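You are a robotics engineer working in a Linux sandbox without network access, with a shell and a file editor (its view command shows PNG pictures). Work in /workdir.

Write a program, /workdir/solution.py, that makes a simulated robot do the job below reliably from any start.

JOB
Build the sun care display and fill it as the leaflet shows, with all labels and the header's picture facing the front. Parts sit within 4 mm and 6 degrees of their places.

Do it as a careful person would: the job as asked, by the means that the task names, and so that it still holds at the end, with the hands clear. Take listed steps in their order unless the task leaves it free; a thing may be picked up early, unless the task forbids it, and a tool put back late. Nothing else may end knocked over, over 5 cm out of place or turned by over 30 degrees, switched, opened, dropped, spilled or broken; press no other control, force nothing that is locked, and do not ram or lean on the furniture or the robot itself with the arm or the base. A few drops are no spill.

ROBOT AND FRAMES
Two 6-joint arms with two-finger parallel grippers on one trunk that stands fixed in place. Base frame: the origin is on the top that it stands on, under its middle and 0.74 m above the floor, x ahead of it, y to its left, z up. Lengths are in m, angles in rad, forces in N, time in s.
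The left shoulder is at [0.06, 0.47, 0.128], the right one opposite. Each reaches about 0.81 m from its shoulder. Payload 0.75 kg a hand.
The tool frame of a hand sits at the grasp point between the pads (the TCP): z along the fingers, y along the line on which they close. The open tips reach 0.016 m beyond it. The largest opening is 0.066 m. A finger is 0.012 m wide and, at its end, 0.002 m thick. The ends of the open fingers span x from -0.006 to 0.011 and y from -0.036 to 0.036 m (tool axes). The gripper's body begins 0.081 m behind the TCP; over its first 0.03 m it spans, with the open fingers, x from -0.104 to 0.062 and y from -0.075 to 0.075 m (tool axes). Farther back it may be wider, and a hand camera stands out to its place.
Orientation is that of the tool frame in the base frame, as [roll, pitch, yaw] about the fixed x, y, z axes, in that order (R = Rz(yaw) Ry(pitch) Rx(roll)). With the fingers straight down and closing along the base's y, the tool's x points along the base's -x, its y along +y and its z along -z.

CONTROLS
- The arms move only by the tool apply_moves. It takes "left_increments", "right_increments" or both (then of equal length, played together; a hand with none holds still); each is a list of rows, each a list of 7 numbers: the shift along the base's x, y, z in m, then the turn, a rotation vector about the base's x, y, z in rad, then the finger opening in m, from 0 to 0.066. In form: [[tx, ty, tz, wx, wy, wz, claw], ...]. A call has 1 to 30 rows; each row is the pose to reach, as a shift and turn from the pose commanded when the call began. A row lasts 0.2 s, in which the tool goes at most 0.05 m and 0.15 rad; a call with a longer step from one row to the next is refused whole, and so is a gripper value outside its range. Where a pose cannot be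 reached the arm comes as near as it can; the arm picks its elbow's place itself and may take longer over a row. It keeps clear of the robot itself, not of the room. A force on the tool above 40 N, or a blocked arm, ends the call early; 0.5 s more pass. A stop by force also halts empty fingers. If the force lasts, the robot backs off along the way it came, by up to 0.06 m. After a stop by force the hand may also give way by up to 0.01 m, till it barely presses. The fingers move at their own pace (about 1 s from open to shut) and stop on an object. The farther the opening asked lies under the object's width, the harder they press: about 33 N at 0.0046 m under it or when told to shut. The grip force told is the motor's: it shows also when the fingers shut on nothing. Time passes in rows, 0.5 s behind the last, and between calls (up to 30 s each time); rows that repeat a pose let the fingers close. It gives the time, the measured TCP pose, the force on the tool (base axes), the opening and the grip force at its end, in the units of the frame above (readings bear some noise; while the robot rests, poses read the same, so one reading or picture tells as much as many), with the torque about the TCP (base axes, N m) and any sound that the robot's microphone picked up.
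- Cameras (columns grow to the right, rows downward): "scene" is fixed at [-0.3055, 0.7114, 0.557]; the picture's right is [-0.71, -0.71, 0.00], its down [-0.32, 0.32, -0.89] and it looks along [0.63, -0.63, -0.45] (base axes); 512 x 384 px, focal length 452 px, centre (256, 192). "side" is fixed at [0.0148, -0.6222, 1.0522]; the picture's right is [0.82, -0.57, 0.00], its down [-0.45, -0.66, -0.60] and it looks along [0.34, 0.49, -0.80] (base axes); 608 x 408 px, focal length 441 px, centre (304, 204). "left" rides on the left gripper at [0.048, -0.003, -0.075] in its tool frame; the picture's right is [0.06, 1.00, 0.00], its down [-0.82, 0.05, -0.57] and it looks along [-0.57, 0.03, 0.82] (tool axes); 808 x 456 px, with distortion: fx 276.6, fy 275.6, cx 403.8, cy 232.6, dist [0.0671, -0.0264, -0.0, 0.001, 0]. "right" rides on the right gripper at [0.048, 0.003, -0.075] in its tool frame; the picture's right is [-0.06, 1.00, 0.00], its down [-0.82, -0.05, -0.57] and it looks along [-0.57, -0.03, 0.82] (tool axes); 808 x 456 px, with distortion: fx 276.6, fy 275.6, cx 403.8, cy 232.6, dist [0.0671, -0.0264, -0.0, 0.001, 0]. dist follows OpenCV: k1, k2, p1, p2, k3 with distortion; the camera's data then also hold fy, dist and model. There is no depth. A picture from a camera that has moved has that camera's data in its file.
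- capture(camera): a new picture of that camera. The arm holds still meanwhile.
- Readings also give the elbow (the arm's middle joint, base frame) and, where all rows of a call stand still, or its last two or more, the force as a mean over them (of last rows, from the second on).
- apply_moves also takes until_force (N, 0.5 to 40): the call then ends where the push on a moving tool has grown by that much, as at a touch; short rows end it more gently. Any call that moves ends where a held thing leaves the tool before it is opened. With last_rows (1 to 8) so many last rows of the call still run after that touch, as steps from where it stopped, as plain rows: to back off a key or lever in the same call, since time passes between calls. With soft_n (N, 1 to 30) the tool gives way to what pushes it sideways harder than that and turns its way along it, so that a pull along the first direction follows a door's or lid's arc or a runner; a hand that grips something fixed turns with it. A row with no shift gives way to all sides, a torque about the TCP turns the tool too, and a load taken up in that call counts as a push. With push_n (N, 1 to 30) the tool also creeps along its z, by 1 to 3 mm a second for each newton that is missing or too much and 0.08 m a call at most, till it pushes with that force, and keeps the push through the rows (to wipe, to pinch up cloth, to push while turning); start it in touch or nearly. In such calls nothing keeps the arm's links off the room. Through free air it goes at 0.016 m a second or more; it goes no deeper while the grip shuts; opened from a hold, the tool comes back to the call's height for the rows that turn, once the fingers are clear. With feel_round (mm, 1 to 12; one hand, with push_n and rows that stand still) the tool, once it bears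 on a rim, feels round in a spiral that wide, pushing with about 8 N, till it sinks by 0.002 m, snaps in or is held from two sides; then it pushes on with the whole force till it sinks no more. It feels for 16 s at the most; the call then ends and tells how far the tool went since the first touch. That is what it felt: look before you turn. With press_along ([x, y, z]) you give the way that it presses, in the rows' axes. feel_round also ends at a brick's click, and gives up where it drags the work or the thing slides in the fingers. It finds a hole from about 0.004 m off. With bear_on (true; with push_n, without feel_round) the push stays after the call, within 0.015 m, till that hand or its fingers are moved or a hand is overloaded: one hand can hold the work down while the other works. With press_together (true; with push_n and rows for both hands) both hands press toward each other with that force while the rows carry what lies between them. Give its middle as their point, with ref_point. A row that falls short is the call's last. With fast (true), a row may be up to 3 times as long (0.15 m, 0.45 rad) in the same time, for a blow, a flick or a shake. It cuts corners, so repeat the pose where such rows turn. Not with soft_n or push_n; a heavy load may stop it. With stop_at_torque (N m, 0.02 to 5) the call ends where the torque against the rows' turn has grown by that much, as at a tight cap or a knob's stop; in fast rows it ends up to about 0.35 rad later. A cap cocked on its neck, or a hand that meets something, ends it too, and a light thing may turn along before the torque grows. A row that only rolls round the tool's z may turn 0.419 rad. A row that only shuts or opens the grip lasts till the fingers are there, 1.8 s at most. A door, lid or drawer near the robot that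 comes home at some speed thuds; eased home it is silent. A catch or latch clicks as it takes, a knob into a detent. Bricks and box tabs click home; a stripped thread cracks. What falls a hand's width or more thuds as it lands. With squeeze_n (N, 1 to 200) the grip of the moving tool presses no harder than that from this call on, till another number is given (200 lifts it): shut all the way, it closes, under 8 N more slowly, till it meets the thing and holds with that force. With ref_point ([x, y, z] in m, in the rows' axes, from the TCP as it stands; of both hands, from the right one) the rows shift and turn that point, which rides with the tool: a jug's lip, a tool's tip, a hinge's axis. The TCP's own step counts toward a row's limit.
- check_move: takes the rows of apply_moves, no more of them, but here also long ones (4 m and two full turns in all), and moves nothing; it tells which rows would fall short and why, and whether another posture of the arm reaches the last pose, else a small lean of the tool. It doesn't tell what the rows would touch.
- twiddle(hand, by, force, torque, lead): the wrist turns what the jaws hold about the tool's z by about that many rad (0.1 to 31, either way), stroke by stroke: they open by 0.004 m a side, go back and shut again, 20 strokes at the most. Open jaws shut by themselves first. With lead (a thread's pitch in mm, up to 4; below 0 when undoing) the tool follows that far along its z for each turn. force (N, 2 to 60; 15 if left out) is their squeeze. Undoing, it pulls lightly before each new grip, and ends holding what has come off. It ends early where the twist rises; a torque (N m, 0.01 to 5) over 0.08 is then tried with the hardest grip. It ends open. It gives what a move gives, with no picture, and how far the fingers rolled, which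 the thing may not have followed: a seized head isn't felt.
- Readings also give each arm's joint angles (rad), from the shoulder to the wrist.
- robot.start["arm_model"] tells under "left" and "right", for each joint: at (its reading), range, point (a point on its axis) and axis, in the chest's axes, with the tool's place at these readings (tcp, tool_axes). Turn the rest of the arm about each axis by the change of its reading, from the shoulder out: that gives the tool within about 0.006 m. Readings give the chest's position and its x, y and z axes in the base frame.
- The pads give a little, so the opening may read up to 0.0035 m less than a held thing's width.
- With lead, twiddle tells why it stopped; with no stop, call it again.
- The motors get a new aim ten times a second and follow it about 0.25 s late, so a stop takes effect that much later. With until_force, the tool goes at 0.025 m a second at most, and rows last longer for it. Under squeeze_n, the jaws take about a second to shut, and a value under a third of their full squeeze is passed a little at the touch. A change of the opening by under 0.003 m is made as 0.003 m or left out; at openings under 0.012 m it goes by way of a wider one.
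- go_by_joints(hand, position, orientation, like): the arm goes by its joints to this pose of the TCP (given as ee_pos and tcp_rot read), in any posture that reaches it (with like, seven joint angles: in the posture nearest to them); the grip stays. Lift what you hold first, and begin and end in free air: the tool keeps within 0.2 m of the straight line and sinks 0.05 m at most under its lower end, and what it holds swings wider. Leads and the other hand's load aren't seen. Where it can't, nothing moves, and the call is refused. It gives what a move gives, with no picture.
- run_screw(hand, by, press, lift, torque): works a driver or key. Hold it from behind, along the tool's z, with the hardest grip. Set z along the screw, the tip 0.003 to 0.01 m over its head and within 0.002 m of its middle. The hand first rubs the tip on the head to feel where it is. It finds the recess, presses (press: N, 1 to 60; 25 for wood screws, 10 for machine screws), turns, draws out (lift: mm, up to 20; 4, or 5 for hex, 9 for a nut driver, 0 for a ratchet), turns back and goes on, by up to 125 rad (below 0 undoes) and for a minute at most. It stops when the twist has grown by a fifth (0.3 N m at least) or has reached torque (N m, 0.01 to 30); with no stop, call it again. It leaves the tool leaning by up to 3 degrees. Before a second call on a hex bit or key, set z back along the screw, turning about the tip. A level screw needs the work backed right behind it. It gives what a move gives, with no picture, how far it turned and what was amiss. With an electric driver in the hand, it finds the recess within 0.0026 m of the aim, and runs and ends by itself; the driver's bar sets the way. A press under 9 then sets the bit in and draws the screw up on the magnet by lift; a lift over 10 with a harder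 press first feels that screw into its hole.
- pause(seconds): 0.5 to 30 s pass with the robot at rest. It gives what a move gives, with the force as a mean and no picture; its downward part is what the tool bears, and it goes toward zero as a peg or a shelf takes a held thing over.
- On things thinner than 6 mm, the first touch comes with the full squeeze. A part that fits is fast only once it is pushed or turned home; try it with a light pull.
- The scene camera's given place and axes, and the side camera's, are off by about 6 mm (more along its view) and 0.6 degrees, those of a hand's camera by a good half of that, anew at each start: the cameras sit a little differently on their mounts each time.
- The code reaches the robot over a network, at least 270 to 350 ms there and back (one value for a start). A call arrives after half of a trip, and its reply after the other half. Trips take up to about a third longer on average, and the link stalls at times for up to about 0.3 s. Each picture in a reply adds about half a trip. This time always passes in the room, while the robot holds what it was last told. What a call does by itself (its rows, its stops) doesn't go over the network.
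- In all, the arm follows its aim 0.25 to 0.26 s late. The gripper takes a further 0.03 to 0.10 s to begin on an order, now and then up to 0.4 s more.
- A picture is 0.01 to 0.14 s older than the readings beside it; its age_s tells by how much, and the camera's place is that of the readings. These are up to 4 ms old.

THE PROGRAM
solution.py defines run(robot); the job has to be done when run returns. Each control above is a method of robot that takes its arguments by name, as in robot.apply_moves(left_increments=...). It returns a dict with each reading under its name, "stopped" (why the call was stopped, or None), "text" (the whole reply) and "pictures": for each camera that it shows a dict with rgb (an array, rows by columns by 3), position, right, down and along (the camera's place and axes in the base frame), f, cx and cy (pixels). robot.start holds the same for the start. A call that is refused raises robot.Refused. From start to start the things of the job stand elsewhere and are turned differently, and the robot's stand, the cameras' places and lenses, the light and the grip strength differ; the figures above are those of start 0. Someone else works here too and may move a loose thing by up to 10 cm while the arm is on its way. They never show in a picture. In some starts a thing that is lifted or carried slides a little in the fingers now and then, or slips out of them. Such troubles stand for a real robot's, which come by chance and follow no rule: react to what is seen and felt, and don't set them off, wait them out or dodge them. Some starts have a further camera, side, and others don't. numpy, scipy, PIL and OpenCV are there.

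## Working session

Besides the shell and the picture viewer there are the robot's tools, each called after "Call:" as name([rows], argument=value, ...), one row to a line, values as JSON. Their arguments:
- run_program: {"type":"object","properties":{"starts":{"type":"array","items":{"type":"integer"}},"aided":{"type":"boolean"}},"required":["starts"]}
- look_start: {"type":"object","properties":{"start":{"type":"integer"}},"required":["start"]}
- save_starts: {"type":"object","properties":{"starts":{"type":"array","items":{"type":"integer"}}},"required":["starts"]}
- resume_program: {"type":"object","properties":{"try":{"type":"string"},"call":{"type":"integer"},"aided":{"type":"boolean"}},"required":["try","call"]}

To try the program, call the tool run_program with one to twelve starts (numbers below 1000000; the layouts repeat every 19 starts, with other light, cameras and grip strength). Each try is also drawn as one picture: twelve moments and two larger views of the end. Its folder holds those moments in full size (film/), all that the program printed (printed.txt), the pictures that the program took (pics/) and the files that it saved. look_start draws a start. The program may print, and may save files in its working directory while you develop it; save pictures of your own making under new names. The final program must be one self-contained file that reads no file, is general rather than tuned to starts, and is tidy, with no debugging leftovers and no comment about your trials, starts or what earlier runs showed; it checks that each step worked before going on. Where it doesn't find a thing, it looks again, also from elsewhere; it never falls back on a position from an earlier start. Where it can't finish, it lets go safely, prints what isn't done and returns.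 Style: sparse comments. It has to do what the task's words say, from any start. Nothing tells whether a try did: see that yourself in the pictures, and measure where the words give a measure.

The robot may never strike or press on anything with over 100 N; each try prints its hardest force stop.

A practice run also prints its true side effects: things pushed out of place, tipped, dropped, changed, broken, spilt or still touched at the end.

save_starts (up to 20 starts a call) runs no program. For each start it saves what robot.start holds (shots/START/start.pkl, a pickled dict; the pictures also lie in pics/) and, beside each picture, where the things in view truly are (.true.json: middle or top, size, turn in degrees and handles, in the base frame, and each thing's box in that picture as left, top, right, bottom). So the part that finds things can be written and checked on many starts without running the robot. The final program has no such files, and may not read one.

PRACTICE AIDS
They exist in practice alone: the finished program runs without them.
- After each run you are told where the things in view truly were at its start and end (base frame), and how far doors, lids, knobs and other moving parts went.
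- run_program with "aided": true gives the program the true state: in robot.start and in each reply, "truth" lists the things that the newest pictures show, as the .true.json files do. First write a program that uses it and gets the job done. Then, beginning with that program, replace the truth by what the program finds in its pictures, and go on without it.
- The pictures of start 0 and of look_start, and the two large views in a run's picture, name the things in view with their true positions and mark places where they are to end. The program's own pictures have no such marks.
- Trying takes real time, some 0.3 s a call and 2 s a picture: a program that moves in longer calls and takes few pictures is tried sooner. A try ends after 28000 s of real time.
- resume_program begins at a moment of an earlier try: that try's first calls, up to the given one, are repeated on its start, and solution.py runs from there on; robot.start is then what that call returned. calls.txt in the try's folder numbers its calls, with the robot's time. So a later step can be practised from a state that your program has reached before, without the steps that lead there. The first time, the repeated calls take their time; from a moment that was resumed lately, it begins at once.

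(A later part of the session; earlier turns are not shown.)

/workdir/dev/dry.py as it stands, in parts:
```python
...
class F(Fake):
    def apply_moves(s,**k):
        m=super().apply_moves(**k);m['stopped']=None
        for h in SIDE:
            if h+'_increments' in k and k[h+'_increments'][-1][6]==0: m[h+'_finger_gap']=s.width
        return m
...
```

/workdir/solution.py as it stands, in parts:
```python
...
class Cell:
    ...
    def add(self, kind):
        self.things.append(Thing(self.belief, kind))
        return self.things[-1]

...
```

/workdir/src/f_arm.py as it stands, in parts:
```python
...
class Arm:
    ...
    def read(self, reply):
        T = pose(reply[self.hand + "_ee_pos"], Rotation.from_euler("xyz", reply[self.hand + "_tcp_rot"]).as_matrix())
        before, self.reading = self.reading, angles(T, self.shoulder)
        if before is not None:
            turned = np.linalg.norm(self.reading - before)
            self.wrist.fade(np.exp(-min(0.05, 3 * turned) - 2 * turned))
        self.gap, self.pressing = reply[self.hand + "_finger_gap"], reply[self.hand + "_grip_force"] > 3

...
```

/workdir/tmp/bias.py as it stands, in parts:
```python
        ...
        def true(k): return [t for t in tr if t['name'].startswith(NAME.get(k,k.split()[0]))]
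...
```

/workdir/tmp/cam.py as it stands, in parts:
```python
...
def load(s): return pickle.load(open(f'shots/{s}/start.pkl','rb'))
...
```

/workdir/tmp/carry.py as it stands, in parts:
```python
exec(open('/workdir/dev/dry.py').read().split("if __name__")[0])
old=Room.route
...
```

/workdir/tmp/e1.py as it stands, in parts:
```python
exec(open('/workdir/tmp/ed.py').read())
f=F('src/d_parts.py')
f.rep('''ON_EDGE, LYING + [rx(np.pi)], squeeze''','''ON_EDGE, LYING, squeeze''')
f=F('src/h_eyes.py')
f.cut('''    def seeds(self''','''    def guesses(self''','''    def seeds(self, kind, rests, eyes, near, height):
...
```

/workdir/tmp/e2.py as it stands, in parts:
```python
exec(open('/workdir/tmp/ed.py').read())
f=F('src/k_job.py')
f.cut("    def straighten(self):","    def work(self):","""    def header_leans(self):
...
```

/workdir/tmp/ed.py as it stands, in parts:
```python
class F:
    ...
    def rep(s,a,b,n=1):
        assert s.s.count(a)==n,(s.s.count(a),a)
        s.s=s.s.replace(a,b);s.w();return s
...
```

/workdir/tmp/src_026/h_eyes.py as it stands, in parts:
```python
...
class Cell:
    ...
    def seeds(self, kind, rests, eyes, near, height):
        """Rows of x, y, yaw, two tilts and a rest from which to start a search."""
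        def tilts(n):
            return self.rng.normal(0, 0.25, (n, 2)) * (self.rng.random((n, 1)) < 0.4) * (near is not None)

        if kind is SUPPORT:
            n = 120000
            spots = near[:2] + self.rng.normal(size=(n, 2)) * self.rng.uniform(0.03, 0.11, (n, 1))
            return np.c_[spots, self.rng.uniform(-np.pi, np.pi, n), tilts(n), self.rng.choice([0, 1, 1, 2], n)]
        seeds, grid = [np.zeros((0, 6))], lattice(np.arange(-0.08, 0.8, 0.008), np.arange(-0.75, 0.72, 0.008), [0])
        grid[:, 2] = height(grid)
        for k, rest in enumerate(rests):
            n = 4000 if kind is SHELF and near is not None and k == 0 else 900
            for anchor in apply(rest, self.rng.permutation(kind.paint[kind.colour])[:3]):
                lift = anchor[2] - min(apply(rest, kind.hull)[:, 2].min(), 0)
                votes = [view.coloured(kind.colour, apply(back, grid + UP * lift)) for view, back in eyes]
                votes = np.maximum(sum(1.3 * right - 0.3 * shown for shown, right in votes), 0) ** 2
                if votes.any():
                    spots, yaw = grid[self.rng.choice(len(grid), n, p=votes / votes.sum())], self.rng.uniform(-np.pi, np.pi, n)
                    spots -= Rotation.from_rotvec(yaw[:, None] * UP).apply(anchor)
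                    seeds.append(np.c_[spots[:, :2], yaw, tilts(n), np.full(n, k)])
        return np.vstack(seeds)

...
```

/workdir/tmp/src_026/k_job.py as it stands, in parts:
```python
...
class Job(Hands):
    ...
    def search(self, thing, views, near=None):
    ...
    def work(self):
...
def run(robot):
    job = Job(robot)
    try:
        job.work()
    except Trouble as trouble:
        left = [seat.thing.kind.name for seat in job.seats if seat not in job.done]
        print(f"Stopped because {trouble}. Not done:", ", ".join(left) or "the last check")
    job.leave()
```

```bash
cd /workdir; python3 - <<'E'
exec(open('/workdir/tmp/ed.py').read())
F('src/k_job.py').rep('''        job.work()
    except Trouble as trouble:''','''        job.work()
    except Exception as trouble:''')
F('dev/dry.py').rep("m[h+'_finger_gap']=s.width","m[h+'_finger_gap']=s.width;m[h+'_grip_force']=20")
E
cat > tmp/tidy.py <<'E'
import ast,re,collections
s=open('/workdir/solution.py').read(); t=ast.parse(s)
print('lines',s.count('\n'),'long',[(i+1,len(l)) for i,l in enumerate(s.split('\n')) if len(l)>125])
words=collections.Counter(re.findall(r'[A-Za-z_]\w*',s))
names=set()
for n in ast.walk(t):
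    if isinstance(n,(ast.FunctionDef,ast.ClassDef)): names.add(n.name)
    if isinstance(n,ast.Name) and isinstance(n.ctx,ast.Store): names.add(n.id)
    if isinstance(n,ast.Attribute) and isinstance(n.ctx,ast.Store): names.add(n.attr)
    if isinstance(n,ast.arg): names.add(n.arg)
print('once',[n for n in names if words[n]==1])
for f in ast.walk(t):
    if isinstance(f,ast.FunctionDef):
        st={n.id for n in ast.walk(f) if isinstance(n,ast.Name) and isinstance(n.ctx,ast.Store)}|{a.arg for a in f.args.args}
        ld={n.id for n in ast.walk(f) if isinstance(n,ast.Name) and isinstance(n.ctx,ast.Load)}
        u=st-ld-{'_','self'}
        if u: print(f.name,u)
print([l.strip() for l in s.split('\n') if re.search(r'truth|trial|debug|TODO|open\(|start \d|run \d',l)])
E
./build.sh; python3 tmp/tidy.py; grep -n '^ *#' solution.py | grep -v -- '----' | cut -c1-150; sed -n 1,85p src/f_arm.py
```

```text
lines 2313 long [(1478, 127)]
once []
[]
241:# hue, its tolerance, least and most saturation
1029:# x, y, z and radius in mm; for a finger y counts outward from its pad
1046:# An empty hand travels above the things on the table; a load is carried low, in case it slips.
1170:# waist angle toward the middle, distance from the shoulder, heading and lean
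1490:        # Things of a like colour are left out, but not every time, since it may lie on one of them.
1509:            # At rest, it bears on something on every side of its middle.
1562:                # Its plain underside fits its top as well.
1748:        # The leaflet's steps, in its order.
1876:# How far a thing may have slid in the fingers: at rest, after a push, and at worst.
1910:        # Closing centres the thing and squares it with the pads.
# ---------------------------------------------------------------- arms

SIDE = {"left": 1, "right": -1}
UPPER, ELBOW_OUT, FORE, HAND, STRETCH = 0.3, 0.0597, 0.2999, 0.1997, 0.6005
LOW = np.array([-1.3, -1.2, 0.42, -2.2, 0.25, -2.95])
HIGH = np.array([1.3, 1.18, 2.85, 2.2, 2.13, 2.95])
OPEN = 0.066
STILL = np.array([0.5, 0.6, 0.8, 1.5, 1.5, 3.0]) * 1e-3


def frames(q, shoulder):
    """Tool poses, elbows and wrists for rows of joint angles."""
    q = np.atleast_2d(q)
    c, s, zero = np.cos(q), np.sin(q), np.zeros(len(q))

    def about(axis, j):
        rows = ([c[:, j], zero, s[:, j], zero, zero + 1, zero, -s[:, j], zero, c[:, j]] if axis == "y" else
                [c[:, j], -s[:, j], zero, s[:, j], c[:, j], zero, zero, zero, zero + 1])
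        return np.stack(rows, 1).reshape(-1, 3, 3)

    upper = about("z", 0) @ about("y", 1)
    fore = upper @ about("y", 2)
    elbow = shoulder + upper @ [ELBOW_OUT, 0, UPPER]
    wrist = elbow + fore[:, :, 2] * FORE
    T = np.tile(np.eye(4), (len(q), 1, 1))
    T[:, :3, :3] = fore @ about("z", 3) @ about("y", 4) @ about("z", 5)
    T[:, :3, 3] = wrist + T[:, :3, 2] * HAND
    return T, elbow, wrist


def angles(T, shoulder):
    """Joint angles for tool poses, with the elbow up; NaN where out of reach."""
    w = T[..., :3, 3] - T[..., :3, 2] * HAND - shoulder
    waist, out = np.arctan2(w[..., 1], w[..., 0]), np.hypot(w[..., 0], w[..., 1])
    a, bend = np.hypot(ELBOW_OUT, UPPER), np.arctan2(ELBOW_OUT, UPPER)
    cos = (out ** 2 + w[..., 2] ** 2 - a * a - FORE ** 2) / (2 * a * FORE)
    e = np.arccos(np.where(np.abs(cos) <= 1, cos, np.nan))
    lift = np.arctan2(out, w[..., 2]) - np.arctan2(FORE * np.sin(e), a + FORE * np.cos(e)) - bend
    pitch = lift + e + bend
    c0, s0, c1, s1 = np.cos(waist), np.sin(waist), np.cos(pitch), np.sin(pitch)
    fore = np.stack([np.stack([c0 * c1, s0 * c1, -s1], -1), np.stack([-s0, c0, 0 * c0], -1),
                     np.stack([c0 * s1, s0 * s1, c1], -1)], -2)
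    M = fore @ T[..., :3, :3]
    return np.stack([waist, lift, e + bend, np.arctan2(M[..., 1, 2], M[..., 0, 2]),
                     np.arccos(np.clip(M[..., 2, 2], -1, 1)), np.arctan2(M[..., 2, 1], -M[..., 2, 0])], -1)


def joint_slopes(q, shoulder):
    """How the joints turn as the tool shifts along the base's axes."""
    T = frames(q, shoulder)[0][0]
    return np.nan_to_num(wrap(angles(np.array([shifted(T, MM * axis) for axis in np.eye(3)]), shoulder) - q)).T / MM


def within(q):
    return ((q >= LOW) & (q <= HIGH)).all(-1)


def eased(tools, shoulder, pivot=PAD):
    """Tool poses, tipped about a point of the tool just so far that the arm reaches them, and the angles that took."""
    out = np.array(tools).reshape(-1, 4, 4)
    centre = out[:, :3, :3] @ pivot + out[:, :3, 3]
    lever, home = out[:, :3, :3] @ (-UP * HAND - pivot), shoulder - centre
    a, b = np.linalg.norm(lever, axis=1), np.linalg.norm(home, axis=1)
    now, most = (np.arccos(np.clip(v / (a * b), -1, 1)) for v in ((lever * home).sum(1), (a * a + b * b - STRETCH ** 2) / 2))
    angle = np.maximum(now - most, 0)
    far = np.flatnonzero(angle)
    if len(far):
        turns = Rotation.from_rotvec(unit(np.cross(lever[far], home[far])) * angle[far, None])
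        out[far, :3, :3] = turns.as_matrix() @ out[far, :3, :3]
    out[:, :3, 3] = centre - out[:, :3, :3] @ pivot
    return out.reshape(np.shape(tools)), angle.reshape(np.shape(tools)[:-2])


class Arm:
    """One arm, steered in its joints so that their sag and friction can be made up for."""

    def __init__(self, robot, hand, belief):
        self.robot, self.hand, self.side = robot, hand, SIDE[hand]
        self.shoulder = np.array(robot.start["arm_model"][hand]["point"][1]) + robot.start["chest position"]
        self.bias = JointErrors(belief, self, None, [0.8, 0.6, 0.8, 1.8, 1.8, 2.5])
        self.wrist = JointErrors(belief, self, self.bias, [0.06, 0.07, 0.07, 0.12, 0.12, 0.12])
        self.camera = Frame(belief, self.wrist, MOUNT[hand], spread(3.5, 0.35))
        self.lens = Errors(belief, [0.007, 1, 1, 0, 0, 0])
        self.reading, self.sample, self.other = None, None, None
        self.aim, self.anchored, self.jaw, self.load, self.grip = None, False, OPEN, None, None
```

```bash
cd /workdir; python3 - <<'E'
exec(open('/workdir/tmp/ed.py').read())
F('src/h_eyes.py').rep('''                    spots, yaw = grid[self.rng.choice(len(grid), n, p=votes / votes.sum())], self.rng.uniform(-np.pi, np.pi, n)
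''','''                    spots = grid[self.rng.choice(len(grid), n, p=votes / votes.sum())]
                    yaw = self.rng.uniform(-np.pi, np.pi, n)
''')
E
./build.sh; python3 tmp/tidy.py; timeout 500 python3 dev/dry.py 5 2>&1 | tail -3; ./build.sh; tail -12 solution.py; cp solution.py tmp/clean_028.py
```

```text
lines 2314 long []
once []
[]
5 868s p205 cpu82 sup:Lw56 sup:L she:Rx-42 hea:L top:L gre:R car:Rw60 whi:R* whi:R yel:R ora:R blu:R lip:R lip:R
            except Trouble as trouble:
                print("While clearing the hands:", trouble)


def run(robot):
    job = Job(robot)
    try:
        job.work()
    except Exception as trouble:
        left = [seat.thing.kind.name for seat in job.seats if seat not in job.done]
        print(f"Stopped because {trouble}. Not done:", ", ".join(left) or "the last check")
    job.leave()
```

Call:
run_program(starts=[112,113,114,115,116,117,118,119,120,121,122,123], aided=false)

```text
start 112: the program ran to its end; ended at 1435 s after 574 calls; force stops 0; side effects: none; picture: runs/028_start112/film.png
truly, at the start (base frame, m): shelf support middle [0.261, 0.501, 0.044], turned -94.0 degrees; shelf support middle [0.256, 0.441, 0.044], turned -94.0 degrees; display shelf middle [0.267, -0.234, 0.007], turned -87.0 degrees; header board middle [0.557, 0.267, 0.108], turned -98.0 degrees; sun topper middle [0.249, 0.346, 0.04], turned -94.0 degrees; yellow tester tube middle [0.388, -0.356, 0.056], turned -34.0 degrees; orange tester tube middle [0.513, 0.04, 0.056], turned -40.0 degrees; blue tester tube middle [0.454, -0.271, 0.056], turned -33.0 degrees; green tester bottle middle [0.388, -0.158, 0.044], turned 63.0 degrees; white tester bottle middle [0.156, -0.295, 0.044],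 turned -152.0 degrees; cooling mask carton middle [0.344, -0.272, 0.041], turned 72.0 degrees; lip balm stick middle [0.5, -0.185, 0.035], turned 104.0 degrees; lip balm stick middle [0.185, 0.025, 0.035], turned 146.0 degrees; display plinth middle [0.335, 0.08, 0.013], turned -90.0 degrees; slotted part holder middle [0.254, 0.411, 0.011], turned -94.0 degrees; slotted board holder middle [0.561, 0.266, 0.011], turned -98.0 degrees
truly, at the end (base frame, m): shelf support middle [0.363, -0.038, 0.048], turned -90.0 degrees; shelf support middle [0.363, 0.198, 0.048], turned -90.0 degrees; display shelf middle [0.364, 0.08, 0.073], turned 90.0 degrees; header board middle [0.405, 0.08, 0.109], turned -90.0 degrees; sun topper middle [0.405, 0.079, 0.211], turned 90.0 degrees; yellow tester tube middle [0.292, 0.142, 0.07], turned -90.0 degrees; orange tester tube middle [0.291, 0.081, 0.07], turned -90.0 degrees; blue tester tube middle [0.29, 0.019, 0.07], turned -90.0 degrees; green tester bottle middle [0.364, 0.151, 0.115], turned -89.0 degrees; white tester bottle middle [0.364, 0.008, 0.115], turned -90.0 degrees; cooling mask carton middle [0.364, 0.079, 0.112], turned -90.0 degrees; lip balm stick middle [0.291, -0.041, 0.049], turned 106.0 degrees; lip balm stick middle [0.291, 0.202, 0.049], turned -41.0 degrees; slotted part holder middle [0.254, 0.41, 0.011], turned -94.0 degrees

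start 113: the program ran to its end; ended at 1672 s after 652 calls; force stops 0; side effects: none; picture: runs/028_start113/film.png
truly, at the start (base frame, m): shelf support middle [0.304, 0.376, 0.044], turned -94.0 degrees; shelf support middle [0.3, 0.316, 0.044], turned -94.0 degrees; display shelf middle [0.366, -0.443, 0.007], turned -10.0 degrees; header board middle [0.512, 0.2, 0.108], turned -80.0 degrees; sun topper middle [0.294, 0.221, 0.04], turned -94.0 degrees; yellow tester tube middle [0.214, -0.298, 0.056], turned -17.0 degrees; orange tester tube middle [0.555, -0.003, 0.056], turned -91.0 degrees; blue tester tube middle [0.16, -0.078, 0.056], turned 115.0 degrees; green tester bottle middle [0.424, -0.244, 0.044], turned -42.0 degrees; white tester bottle middle [0.546, -0.073, 0.044], turned -93.0 degrees; cooling mask carton middle [0.197, -0.157, 0.041], turned 154.0 degrees; lip balm stick middle [0.367, -0.549, 0.035], turned 154.0 degrees; lip balm stick middle [0.336, -0.271, 0.035], turned -58.0 degrees; slotted part holder middle [0.298, 0.286, 0.011], turned -94.0 degrees; display plinth middle [0.335, -0.02, 0.013], turned -90.0 degrees; slotted board holder middle [0.516, 0.2, 0.011], turned -80.0 degrees
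truly, at the end (base frame, m): shelf support middle [0.363, -0.138, 0.048], turned -90.0 degrees; shelf support middle [0.363, 0.098, 0.048], turned -90.0 degrees; display shelf middle [0.364, -0.021, 0.073], turned -90.0 degrees; header board middle [0.405, -0.02, 0.109], turned -90.0 degrees; sun topper middle [0.405, -0.02, 0.211], turned 90.0 degrees; yellow tester tube middle [0.291, 0.042, 0.07], turned -90.0 degrees; orange tester tube middle [0.292, -0.02, 0.07], turned -91.0 degrees; blue tester tube middle [0.291, -0.081, 0.07], turned -90.0 degrees; green tester bottle middle [0.363, 0.051, 0.115], turned -89.0 degrees; white tester bottle middle [0.364, -0.092, 0.115], turned -90.0 degrees; cooling mask carton middle [0.363, -0.022, 0.112], turned -90.0 degrees; lip balm stick middle [0.291, -0.141, 0.049], turned -137.0 degrees; lip balm stick middle [0.291, 0.103, 0.049], turned -147.0 degrees; slotted part holder middle [0.298, 0.286, 0.011], turned -94.0 degrees

start 114: the program ran to its end; ended at 1768 s after 629 calls; force stops 0; side effects: none; picture: runs/028_start114/film.png
truly, at the start (base frame, m): shelf support middle [0.328, 0.494, 0.044], turned -122.0 degrees; shelf support middle [0.296, 0.444, 0.044], turned -122.0 degrees; display shelf middle [0.083, -0.23, 0.007], turned -124.0 degrees; header board middle [0.591, 0.223, 0.108], turned -106.0 degrees; sun topper middle [0.245, 0.364, 0.04], turned -122.0 degrees; yellow tester tube middle [0.423, -0.422, 0.056], turned 146.0 degrees; orange tester tube middle [0.624, 0.022, 0.056], turned -39.0 degrees; blue tester tube middle [0.456, -0.125, 0.056], turned -18.0 degrees; green tester bottle middle [0.445, -0.222, 0.044], turned 175.0 degrees; white tester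 bottle middle [0.529, -0.053, 0.044], turned -69.0 degrees; cooling mask carton middle [0.433, -0.298, 0.041], turned 39.0 degrees; lip balm stick middle [0.518, -0.301, 0.035], turned 109.0 degrees; lip balm stick middle [0.382, -0.122, 0.035], turned -55.0 degrees; slotted part holder middle [0.28, 0.418, 0.011], turned -122.0 degrees; display plinth middle [0.335, 0.08, 0.013], turned -90.0 degrees; slotted board holder middle [0.595, 0.222, 0.011], turned -106.0 degrees
truly, at the end (base frame, m): shelf support middle [0.363, -0.038, 0.048], turned -90.0 degrees; shelf support middle [0.363, 0.198, 0.048], turned 91.0 degrees; display shelf middle [0.363, 0.08, 0.073], turned 90.0 degrees; header board middle [0.405, 0.079, 0.109], turned -90.0 degrees; sun topper middle [0.405, 0.079, 0.211], turned -90.0 degrees; yellow tester tube middle [0.291, 0.141, 0.07], turned -89.0 degrees; orange tester tube middle [0.291, 0.079, 0.07], turned -91.0 degrees; blue tester tube middle [0.29, 0.018, 0.07], turned -90.0 degrees; green tester bottle middle [0.363, 0.152, 0.115], turned -90.0 degrees; white tester bottle middle [0.364, 0.008, 0.115], turned -89.0 degrees; cooling mask carton middle [0.363, 0.079, 0.112], turned -90.0 degrees; lip balm stick middle [0.291, -0.043, 0.049], turned 154.0 degrees; lip balm stick middle [0.29, 0.202, 0.049], turned -64.0 degrees; slotted part holder middle [0.28, 0.418, 0.011], turned -122.0 degrees

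start 115: the program ran to its end; ended at 1507 s after 573 calls; force stops 0; side effects: none; picture: runs/028_start115/film.png
truly, at the start (base frame, m): shelf support middle [0.363, 0.461, 0.044], turned -87.0 degrees; shelf support middle [0.366, 0.401, 0.044], turned -87.0 degrees; display shelf middle [0.15, -0.124, 0.007], turned -96.0 degrees; header board middle [0.59, 0.229, 0.108], turned -72.0 degrees; sun topper middle [0.372, 0.307, 0.04], turned -87.0 degrees; yellow tester tube middle [0.464, -0.306, 0.056], turned -136.0 degrees; orange tester tube middle [0.506, -0.156, 0.056], turned 95.0 degrees; blue tester tube middle [0.306, -0.206, 0.056], turned 37.0 degrees; green tester bottle middle [0.48, -0.004, 0.044], turned -136.0 degrees; white tester bottle middle [0.456, -0.376, 0.044], turned -79.0 degrees; cooling mask carton middle [0.438, -0.181, 0.041], turned -108.0 degrees; lip balm stick middle [0.271, -0.354, 0.035], turned 145.0 degrees; lip balm stick middle [0.473, -0.079, 0.035], turned -104.0 degrees; display plinth middle [0.335, 0.08, 0.013], turned -90.0 degrees; slotted part holder middle [0.368, 0.371, 0.011], turned -87.0 degrees; slotted board holder middle [0.594, 0.23, 0.011], turned -72.0 degrees
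truly, at the end (base frame, m): shelf support middle [0.363, -0.038, 0.048], turned 90.0 degrees; shelf support middle [0.363, 0.198, 0.048], turned 90.0 degrees; display shelf middle [0.364, 0.08, 0.073], turned -90.0 degrees; header board middle [0.405, 0.079, 0.109], turned -90.0 degrees; sun topper middle [0.405, 0.079, 0.211], turned -90.0 degrees; yellow tester tube middle [0.29, 0.142, 0.07], turned -89.0 degrees; orange tester tube middle [0.291, 0.081, 0.07], turned -90.0 degrees; blue tester tube middle [0.291, 0.019, 0.07], turned -90.0 degrees; green tester bottle middle [0.364, 0.152, 0.115], turned -89.0 degrees; white tester bottle middle [0.365, 0.009, 0.115], turned -90.0 degrees; cooling mask carton middle [0.365, 0.079, 0.112], turned -90.0 degrees; lip balm stick middle [0.291, -0.042, 0.049], turned 23.0 degrees; lip balm stick middle [0.292, 0.201, 0.049], turned 31.0 degrees; slotted part holder middle [0.367, 0.371, 0.011], turned -86.0 degrees

start 116: the program ran to its end; ended at 1391 s after 545 calls; force stops 0; side effects: none; picture: runs/028_start116/film.png
truly, at the start (base frame, m): shelf support middle [0.314, 0.482, 0.044], turned -97.0 degrees; shelf support middle [0.307, 0.422, 0.044], turned -97.0 degrees; display shelf middle [0.212, -0.305, 0.007], turned -76.0 degrees; header board middle [0.628, 0.139, 0.108], turned -83.0 degrees; sun topper middle [0.295, 0.328, 0.04], turned -97.0 degrees; yellow tester tube middle [0.397, -0.453, 0.056], turned -174.0 degrees; orange tester tube middle [0.421, -0.365, 0.056], turned 130.0 degrees; blue tester tube middle [0.159, -0.058, 0.056], turned -45.0 degrees; green tester bottle middle [0.416, -0.259, 0.044], turned -121.0 degrees; white tester bottle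 middle [0.505, 0.003, 0.044], turned 179.0 degrees; cooling mask carton middle [0.57, -0.043, 0.041], turned -121.0 degrees; lip balm stick middle [0.483, -0.149, 0.035], turned 172.0 degrees; lip balm stick middle [0.32, -0.249, 0.035], turned -132.0 degrees; display plinth middle [0.335, 0.03, 0.013], turned -90.0 degrees; slotted part holder middle [0.303, 0.392, 0.011], turned -97.0 degrees; leaflet middle [0.664, -0.32, 0.133], turned -90.0 degrees
truly, at the end (base frame, m): shelf support middle [0.363, -0.088, 0.048], turned -90.0 degrees; shelf support middle [0.363, 0.148, 0.048], turned -90.0 degrees; display shelf middle [0.363, 0.031, 0.073], turned 90.0 degrees; header board middle [0.405, 0.03, 0.109], turned -90.0 degrees; sun topper middle [0.405, 0.029, 0.211], turned 90.0 degrees; yellow tester tube middle [0.291, 0.093, 0.07], turned -89.0 degrees; orange tester tube middle [0.291, 0.031, 0.07], turned -90.0 degrees; blue tester tube middle [0.291, -0.031, 0.07], turned -90.0 degrees; green tester bottle middle [0.363, 0.103, 0.115], turned -92.0 degrees; white tester bottle middle [0.364, -0.042, 0.115], turned -90.0 degrees; cooling mask carton middle [0.363, 0.031, 0.112], turned -90.0 degrees; lip balm stick middle [0.291, 0.151, 0.049], turned 76.0 degrees; lip balm stick middle [0.291, -0.091, 0.049], turned -119.0 degrees; slotted part holder middle [0.302, 0.392, 0.011], turned -97.0 degrees

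start 117: the program ran to its end; ended at 1323 s after 511 calls; force stops 0; side effects: none; picture: runs/028_start117/film.png
truly, at the start (base frame, m): shelf support middle [0.286, 0.37, 0.044], turned -76.0 degrees; shelf support middle [0.3, 0.312, 0.044], turned -76.0 degrees; display shelf middle [0.299, -0.581, 0.007], turned -175.0 degrees; header board middle [0.493, 0.043, 0.108], turned -109.0 degrees; sun topper middle [0.323, 0.22, 0.04], turned -76.0 degrees; yellow tester tube middle [0.334, -0.325, 0.056], turned -88.0 degrees; orange tester tube middle [0.175, -0.343, 0.056], turned -54.0 degrees; blue tester tube middle [0.43, -0.21, 0.056], turned -158.0 degrees; green tester bottle middle [0.403, -0.282, 0.044], turned -2.0 degrees; white tester bottle middle [0.466, -0.138, 0.044], turned 40.0 degrees; cooling mask carton middle [0.432, -0.409, 0.041], turned -82.0 degrees; lip balm stick middle [0.296, -0.467, 0.035], turned -85.0 degrees; lip balm stick middle [0.107, -0.125, 0.035], turned -143.0 degrees; display plinth middle [0.285, -0.07, 0.013], turned -90.0 degrees; slotted part holder middle [0.307, 0.283, 0.011], turned -76.0 degrees; slotted board holder middle [0.497, 0.041, 0.011], turned -109.0 degrees
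truly, at the end (base frame, m): shelf support middle [0.313, -0.188, 0.048], turned -90.0 degrees; shelf support middle [0.313, 0.048, 0.048], turned -90.0 degrees; display shelf middle [0.314, -0.069, 0.073], turned -90.0 degrees; header board middle [0.355, -0.07, 0.109], turned -90.0 degrees; sun topper middle [0.355, -0.07, 0.211], turned -91.0 degrees; yellow tester tube middle [0.241, -0.007, 0.07], turned -90.0 degrees; orange tester tube middle [0.241, -0.069, 0.07], turned -90.0 degrees; blue tester tube middle [0.241, -0.131, 0.07], turned -91.0 degrees; green tester bottle middle [0.314, 0.004, 0.115], turned -91.0 degrees; white tester bottle middle [0.315, -0.14, 0.115], turned -89.0 degrees; cooling mask carton middle [0.314, -0.068, 0.112], turned -90.0 degrees; lip balm stick middle [0.241, -0.191, 0.049], turned 134.0 degrees; lip balm stick middle [0.241, 0.051, 0.049], turned -75.0 degrees; leaflet middle [0.609, -0.418, 0.133], turned -91.0 degrees

start 118: the program ran to its end; ended at 1892 s after 693 calls; force stops 0; side effects: none; picture: runs/028_start118/film.png
truly, at the start (base frame, m): shelf support middle [0.214, 0.511, 0.044], turned -75.0 degrees; shelf support middle [0.229, 0.453, 0.044], turned -75.0 degrees; display shelf middle [0.282, -0.343, 0.007], turned -91.0 degrees; header board middle [0.615, 0.17, 0.108], turned -71.0 degrees; sun topper middle [0.254, 0.362, 0.04], turned -75.0 degrees; yellow tester tube middle [0.175, -0.311, 0.056], turned -151.0 degrees; orange tester tube middle [0.4, -0.137, 0.056], turned 50.0 degrees; blue tester tube middle [0.208, -0.123, 0.056], turned -52.0 degrees; green tester bottle middle [0.503, -0.242, 0.044], turned 134.0 degrees; white tester bottle middle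 [0.427, -0.383, 0.044], turned 96.0 degrees; cooling mask carton middle [0.434, -0.314, 0.041], turned 164.0 degrees; lip balm stick middle [0.486, -0.385, 0.035], turned 139.0 degrees; lip balm stick middle [0.437, -0.22, 0.035], turned 163.0 degrees; display plinth middle [0.335, 0.08, 0.013], turned -90.0 degrees; leaflet middle [0.664, -0.27, 0.133], turned -90.0 degrees; slotted part holder middle [0.237, 0.424, 0.011], turned -75.0 degrees
truly, at the end (base frame, m): shelf support middle [0.363, -0.038, 0.048], turned 90.0 degrees; shelf support middle [0.363, 0.198, 0.048], turned 90.0 degrees; display shelf middle [0.364, 0.08, 0.073], turned -90.0 degrees; header board middle [0.405, 0.08, 0.109], turned -90.0 degrees; sun topper middle [0.405, 0.081, 0.211], turned 90.0 degrees; yellow tester tube middle [0.29, 0.142, 0.07], turned -90.0 degrees; orange tester tube middle [0.291, 0.08, 0.07], turned -89.0 degrees; blue tester tube middle [0.29, 0.017, 0.07], turned -90.0 degrees; green tester bottle middle [0.363, 0.152, 0.115], turned -89.0 degrees; white tester bottle middle [0.364, 0.009, 0.115], turned -90.0 degrees; cooling mask carton middle [0.363, 0.08, 0.112], turned -90.0 degrees; lip balm stick middle [0.291, 0.202, 0.049], turned -4.0 degrees; lip balm stick middle [0.291, -0.041, 0.049], turned -167.0 degrees; slotted part holder middle [0.237, 0.425, 0.011], turned -75.0 degrees

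start 119: the program ran to its end; ended at 1555 s after 570 calls; force stops 0; side effects: none; picture: runs/028_start119/film.png
truly, at the start (base frame, m): shelf support middle [0.36, 0.402, 0.044], turned -80.0 degrees; shelf support middle [0.37, 0.343, 0.044], turned -80.0 degrees; display shelf middle [0.078, -0.229, 0.007], turned -114.0 degrees; header board middle [0.518, 0.176, 0.108], turned -91.0 degrees; sun topper middle [0.387, 0.249, 0.04], turned -80.0 degrees; yellow tester tube middle [0.269, -0.458, 0.056], turned -124.0 degrees; orange tester tube middle [0.442, -0.266, 0.056], turned 136.0 degrees; blue tester tube middle [0.433, -0.4, 0.056], turned 96.0 degrees; green tester bottle middle [0.325, -0.244, 0.044], turned 65.0 degrees; white tester bottle middle [0.486, -0.029, 0.044], turned 146.0 degrees; cooling mask carton middle [0.326, -0.335, 0.041], turned -74.0 degrees; lip balm stick middle [0.412, -0.131, 0.035], turned 77.0 degrees; lip balm stick middle [0.404, -0.195, 0.035], turned 55.0 degrees; slotted part holder middle [0.376, 0.313, 0.011], turned -80.0 degrees; display plinth middle [0.285, -0.02, 0.013], turned -90.0 degrees; slotted board holder middle [0.522, 0.176, 0.011], turned -91.0 degrees
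truly, at the end (base frame, m): shelf support middle [0.313, -0.138, 0.048], turned -90.0 degrees; shelf support middle [0.313, 0.098, 0.048], turned -90.0 degrees; display shelf middle [0.313, -0.02, 0.073], turned 90.0 degrees; header board middle [0.355, -0.02, 0.109], turned -90.0 degrees; sun topper middle [0.355, -0.02, 0.211], turned -90.0 degrees; yellow tester tube middle [0.241, 0.042, 0.07], turned -90.0 degrees; orange tester tube middle [0.241, -0.019, 0.07], turned -90.0 degrees; blue tester tube middle [0.241, -0.081, 0.07], turned -90.0 degrees; green tester bottle middle [0.313, 0.053, 0.115], turned -90.0 degrees; white tester bottle middle [0.314, -0.091, 0.115], turned -90.0 degrees; cooling mask carton middle [0.313, -0.02, 0.112], turned -90.0 degrees; lip balm stick middle [0.241, 0.102, 0.049], turned 85.0 degrees; lip balm stick middle [0.242, -0.141, 0.049], turned 55.0 degrees; pink rugby ball middle [0.58, 0.44, 0.056], turned 93.0 degrees; slotted part holder middle [0.375, 0.313, 0.011], turned -80.0 degrees

start 120: the program ran to its end; ended at 1356 s after 525 calls; force stops 0; side effects: none; picture: runs/028_start120/film.png
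truly, at the start (base frame, m): shelf support middle [0.267, 0.347, 0.044], turned -54.0 degrees; shelf support middle [0.302, 0.298, 0.044], turned -54.0 degrees; display shelf middle [0.507, -0.389, 0.007], turned 90.0 degrees; header board middle [0.506, 0.123, 0.108], turned -96.0 degrees; sun topper middle [0.357, 0.221, 0.04], turned -54.0 degrees; yellow tester tube middle [0.356, -0.337, 0.056], turned 175.0 degrees; orange tester tube middle [0.176, -0.281, 0.056], turned 138.0 degrees; blue tester tube middle [0.28, -0.377, 0.056], turned -122.0 degrees; green tester bottle middle [0.46, -0.6, 0.044], turned -43.0 degrees; white tester bottle middle [0.425, -0.376, 0.044], turned -7.0 degrees; cooling mask carton middle [0.302, -0.447, 0.041], turned -180.0 degrees; lip balm stick middle [0.289, -0.308, 0.035], turned 32.0 degrees; lip balm stick middle [0.615, -0.065, 0.035], turned -68.0 degrees; display plinth middle [0.335, -0.07, 0.013], turned -90.0 degrees; slotted part holder middle [0.319, 0.273, 0.011], turned -54.0 degrees; slotted board holder middle [0.51, 0.123, 0.011], turned -96.0 degrees
truly, at the end (base frame, m): shelf support middle [0.363, -0.188, 0.048], turned 90.0 degrees; shelf support middle [0.363, 0.048, 0.048], turned -90.0 degrees; display shelf middle [0.363, -0.069, 0.073], turned 90.0 degrees; header board middle [0.405, -0.07, 0.109], turned -90.0 degrees; sun topper middle [0.405, -0.071, 0.211], turned -90.0 degrees; yellow tester tube middle [0.291, -0.007, 0.07], turned -90.0 degrees; orange tester tube middle [0.291, -0.069, 0.07], turned -90.0 degrees; blue tester tube middle [0.291, -0.132, 0.07], turned -90.0 degrees; green tester bottle middle [0.363, 0.003, 0.115], turned -92.0 degrees; white tester bottle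 middle [0.364, -0.141, 0.115], turned -91.0 degrees; cooling mask carton middle [0.363, -0.068, 0.112], turned -90.0 degrees; lip balm stick middle [0.291, -0.191, 0.049], turned 61.0 degrees; lip balm stick middle [0.291, 0.051, 0.049], turned -104.0 degrees; sun stick carton middle [0.24, 0.8, 0.009], turned 7.0 degrees

start 121: the program ran to its end; ended at 1329 s after 508 calls; force stops 0; side effects: none; picture: runs/028_start121/film.png
truly, at the start (base frame, m): shelf support middle [0.355, 0.4, 0.044], turned -64.0 degrees; shelf support middle [0.381, 0.346, 0.044], turned -64.0 degrees; display shelf middle [0.277, -0.374, 0.007], turned -84.0 degrees; header board middle [0.553, 0.144, 0.108], turned -93.0 degrees; sun topper middle [0.423, 0.26, 0.04], turned -64.0 degrees; yellow tester tube middle [0.472, -0.133, 0.056], turned -155.0 degrees; orange tester tube middle [0.583, -0.098, 0.056], turned 151.0 degrees; blue tester tube middle [0.094, -0.26, 0.056], turned -90.0 degrees; green tester bottle middle [0.42, -0.536, 0.044], turned -140.0 degrees; white tester bottle middle [0.439, -0.304, 0.044], turned 3.0 degrees; cooling mask carton middle [0.489, -0.195, 0.041], turned 171.0 degrees; lip balm stick middle [0.479, -0.408, 0.035], turned -50.0 degrees; lip balm stick middle [0.515, -0.25, 0.035], turned -39.0 degrees; display plinth middle [0.335, -0.02, 0.013], turned -90.0 degrees; slotted part holder middle [0.394, 0.319, 0.011], turned -64.0 degrees; slotted board holder middle [0.557, 0.143, 0.011], turned -93.0 degrees
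truly, at the end (base frame, m): shelf support middle [0.363, -0.138, 0.048], turned -90.0 degrees; shelf support middle [0.363, 0.098, 0.048], turned 90.0 degrees; display shelf middle [0.363, -0.019, 0.073], turned 90.0 degrees; header board middle [0.405, -0.02, 0.109], turned -90.0 degrees; sun topper middle [0.405, -0.02, 0.211], turned -90.0 degrees; yellow tester tube middle [0.291, 0.042, 0.07], turned -91.0 degrees; orange tester tube middle [0.291, -0.019, 0.07], turned -90.0 degrees; blue tester tube middle [0.291, -0.081, 0.07], turned -91.0 degrees; green tester bottle middle [0.362, 0.053, 0.115], turned -91.0 degrees; white tester bottle middle [0.363, -0.091, 0.115], turned -91.0 degrees; cooling mask carton middle [0.362, -0.019, 0.112], turned -90.0 degrees; lip balm stick middle [0.29, 0.102, 0.049], turned 27.0 degrees; lip balm stick middle [0.29, -0.142, 0.049], turned -3.0 degrees; slotted part holder middle [0.394, 0.319, 0.011], turned -64.0 degrees

start 122: the program ran to its end; ended at 1394 s after 539 calls; force stops 0; side effects: none; picture: runs/028_start122/film.png
truly, at the start (base frame, m): shelf support middle [0.326, 0.433, 0.044], turned -89.0 degrees; shelf support middle [0.326, 0.373, 0.044], turned -89.0 degrees; display shelf middle [0.193, -0.322, 0.007], turned 94.0 degrees; header board middle [0.557, 0.137, 0.108], turned -88.0 degrees; sun topper middle [0.327, 0.278, 0.04], turned -89.0 degrees; yellow tester tube middle [0.346, -0.477, 0.056], turned 166.0 degrees; orange tester tube middle [0.479, -0.093, 0.056], turned 68.0 degrees; blue tester tube middle [0.492, -0.286, 0.056], turned 63.0 degrees; green tester bottle middle [0.331, -0.246, 0.044], turned -149.0 degrees; white tester bottle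 middle [0.422, -0.334, 0.044], turned 2.0 degrees; cooling mask carton middle [0.426, -0.558, 0.041], turned -128.0 degrees; lip balm stick middle [0.498, -0.404, 0.035], turned 171.0 degrees; lip balm stick middle [0.571, -0.051, 0.035], turned 76.0 degrees; display plinth middle [0.335, -0.02, 0.013], turned -90.0 degrees; slotted part holder middle [0.326, 0.343, 0.011], turned -89.0 degrees; slotted board holder middle [0.561, 0.137, 0.011], turned -88.0 degrees
truly, at the end (base frame, m): shelf support middle [0.363, -0.138, 0.048], turned -90.0 degrees; shelf support middle [0.363, 0.099, 0.048], turned -90.0 degrees; display shelf middle [0.364, -0.019, 0.073], turned -90.0 degrees; header board middle [0.405, -0.02, 0.109], turned -90.0 degrees; sun topper middle [0.405, -0.021, 0.211], turned 90.0 degrees; yellow tester tube middle [0.292, 0.042, 0.07], turned -90.0 degrees; orange tester tube middle [0.291, -0.019, 0.07], turned -90.0 degrees; blue tester tube middle [0.291, -0.081, 0.07], turned -90.0 degrees; green tester bottle middle [0.364, 0.053, 0.115], turned -91.0 degrees; white tester bottle middle [0.364, -0.092, 0.115], turned -90.0 degrees; cooling mask carton middle [0.363, -0.019, 0.112], turned -90.0 degrees; lip balm stick middle [0.291, -0.142, 0.049], turned -134.0 degrees; lip balm stick middle [0.291, 0.103, 0.049], turned 56.0 degrees; slotted part holder middle [0.326, 0.344, 0.011], turned -89.0 degrees

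start 123: the program ran to its end; ended at 1466 s after 540 calls; force stops 0; side effects: none; picture: runs/028_start123/film.png
truly, at the start (base frame, m): shelf support middle [0.275, 0.321, 0.044], turned -75.0 degrees; shelf support middle [0.29, 0.263, 0.044], turned -75.0 degrees; display shelf middle [0.278, -0.441, 0.007], turned -92.0 degrees; header board middle [0.539, 0.135, 0.108], turned -69.0 degrees; sun topper middle [0.315, 0.171, 0.04], turned -75.0 degrees; yellow tester tube middle [0.158, -0.281, 0.056], turned -129.0 degrees; orange tester tube middle [0.376, -0.306, 0.056], turned -1.0 degrees; blue tester tube middle [0.416, -0.473, 0.056], turned 168.0 degrees; green tester bottle middle [0.563, -0.125, 0.044], turned -145.0 degrees; white tester bottle middle [0.492, -0.103, 0.044], turned 33.0 degrees; cooling mask carton middle [0.143, -0.067, 0.041], turned 157.0 degrees; lip balm stick middle [0.516, -0.397, 0.035], turned -168.0 degrees; lip balm stick middle [0.385, -0.416, 0.035], turned -12.0 degrees; display plinth middle [0.335, -0.07, 0.013], turned -90.0 degrees; slotted part holder middle [0.298, 0.234, 0.011], turned -75.0 degrees; slotted board holder middle [0.543, 0.137, 0.011], turned -69.0 degrees
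truly, at the end (base frame, m): shelf support middle [0.363, -0.188, 0.048], turned -90.0 degrees; shelf support middle [0.363, 0.048, 0.048], turned 90.0 degrees; display shelf middle [0.364, -0.069, 0.073], turned 90.0 degrees; header board middle [0.405, -0.07, 0.109], turned -90.0 degrees; sun topper middle [0.405, -0.07, 0.211], turned -91.0 degrees; yellow tester tube middle [0.291, -0.008, 0.07], turned -90.0 degrees; orange tester tube middle [0.291, -0.069, 0.07], turned -90.0 degrees; blue tester tube middle [0.291, -0.131, 0.07], turned -91.0 degrees; green tester bottle middle [0.364, 0.003, 0.115], turned -91.0 degrees; white tester bottle middle [0.364, -0.14, 0.115], turned -90.0 degrees; cooling mask carton middle [0.364, -0.068, 0.112], turned -90.0 degrees; lip balm stick middle [0.291, 0.052, 0.049], turned -72.0 degrees; lip balm stick middle [0.291, -0.191, 0.049], turned 41.0 degrees; sun stick carton middle [0.24, 0.8, 0.009], turned 7.0 degrees
```

```bash
cd /workdir; cmp solution.py tmp/clean_028.py && echo same; ls runs/028_start117; head -12 runs/028_start117/calls.txt | cut -c1-220; for d in runs/028_start1*; do echo "$d printed: $(wc -c < $d/printed.txt) bytes; go_by_joints $(grep -c go_by_joints $d/calls.txt); stops $(grep -ci 'stop\|left the' $d/calls.txt)"; done; echo; for d in runs/027_start1*; do echo "$d go_by_joints $(grep -c go_by_joints $d/calls.txt); stops $(grep -ci 'stop\|left the' $d/calls.txt)"; done
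```

```text
same
calls.txt
film
film.png
pics
printed.txt
solution.py
1 1.0 s go_by_joints
2 4.0 s apply_moves
3 5.0 s go_by_joints
4 7.8 s apply_moves
5 12.1 s apply_moves
6 12.3 s capture
7 16.6 s apply_moves
8 16.9 s capture
9 21.7 s apply_moves
10 22.0 s capture
11 28.7 s apply_moves
12 29.0 s capture
runs/028_start112 printed: 0 bytes; go_by_joints 2; stops 0
runs/028_start113 printed: 0 bytes; go_by_joints 2; stops 0
runs/028_start114 printed: 0 bytes; go_by_joints 4; stops 0
runs/028_start115 printed: 0 bytes; go_by_joints 2; stops 0
runs/028_start116 printed: 0 bytes; go_by_joints 2; stops 0
runs/028_start117 printed: 0 bytes; go_by_joints 2; stops 0
runs/028_start118 printed: 0 bytes; go_by_joints 2; stops 0
runs/028_start119 printed: 0 bytes; go_by_joints 3; stops 0
runs/028_start120 printed: 0 bytes; go_by_joints 2; stops 0
runs/028_start121 printed: 0 bytes; go_by_joints 2; stops 0
runs/028_start122 printed: 0 bytes; go_by_joints 2; stops 0
runs/028_start123 printed: 0 bytes; go_by_joints 4; stops 0

runs/027_start100 go_by_joints 2; stops 0
runs/027_start101 go_by_joints 2; stops 0
runs/027_start102 go_by_joints 2; stops 0
runs/027_start103 go_by_joints 2; stops 0
runs/027_start104 go_by_joints 2; stops 0
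runs/027_start105 go_by_joints 2; stops 0
runs/027_start106 go_by_joints 2; stops 0
runs/027_start107 go_by_joints 4; stops 0
runs/027_start108 go_by_joints 2; stops 0
runs/027_start109 go_by_joints 4; stops 0
runs/027_start110 go_by_joints 2; stops 0
runs/027_start111 go_by_joints 2; stops 0
```

View /workdir/runs/028_start117/film.png

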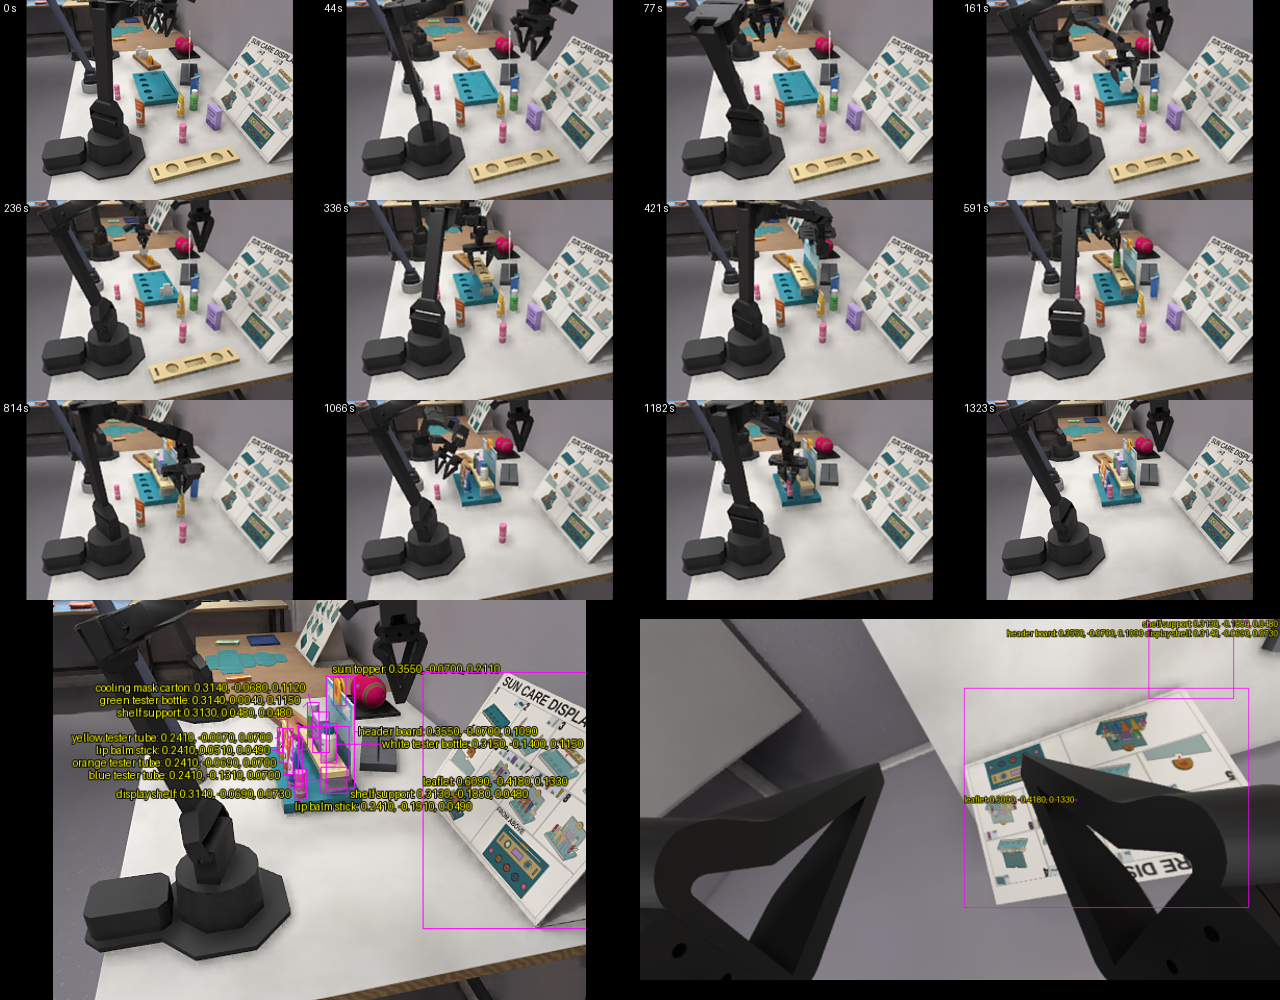

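```bash
cd /workdir; ls shots | tr '\n' ' '; echo; python3 - <<'E'
import glob,json,pickle
for f in sorted(glob.glob('shots/*/pics/*.true.json')):
    n=int(f.split('/')[1])
    if n%19!=3: continue
    d=json.load(open(f)); d=d if isinstance(d,list) else d.get('things',d)
    print(f,[(t.get('centre',t.get('middle')),t.get('yaw',t.get('turn'))) for t in d if 'leaflet' in t['name']])
for f in sorted(glob.glob('runs/*/rec.pkl')):
    n=int(f.split('start')[1].split('/')[0])
    if n%19!=3: continue
    R=pickle.load(open(f,'rb'))['rec']; seen=[]
    for i,(c,k,m) in enumerate(R):
        if isinstance(m,dict):
            for t in m.get('truth') or []:
                if 'leaflet' in t['name'] and (not seen or seen[-1][1:]!=(t['centre'],t['yaw'])): seen.append((i+1,t['centre'],t['yaw']))
    print(f,seen[:5])
E
for s in 114 119 123; do echo == $s; awk '/capture/{n++} /go_by_joints/ && $1>3 {print $0, "pictures so far:", n}' runs/028_start$s/calls.txt; done; ls runs/028_start114/pics | head -4; ls runs/028_start114/pics | wc -l
```

```text
0 1 10 11 12 13 14 15 16 17 18 2 3 4 5 6 7 8 9 
shots/3/pics/000_left.true.json []
shots/3/pics/000_right.true.json []
shots/3/pics/000_scene.true.json []
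shots/3/pics/000_side.true.json []
runs/018_start3/rec.pkl [(7, [0.609, -0.418, 0.133], -91.0)]
runs/019_start3/rec.pkl [(7, [0.609, -0.418, 0.133], -91.0)]
runs/022_start22/rec.pkl [(7, [0.609, -0.418, 0.133], -91.0)]
runs/023_start41/rec.pkl [(2, [0.609, -0.418, 0.133], -91.0)]
== 114
330 878.7 s go_by_joints pictures so far: 142
378 1039.7 s go_by_joints pictures so far: 155
== 119
115 317.8 s go_by_joints pictures so far: 49
== 123
256 688.3 s go_by_joints pictures so far: 112
377 1005.6 s go_by_joints pictures so far: 163
000_left.json
000_left.png
000_right.json
000_right.png
528
```

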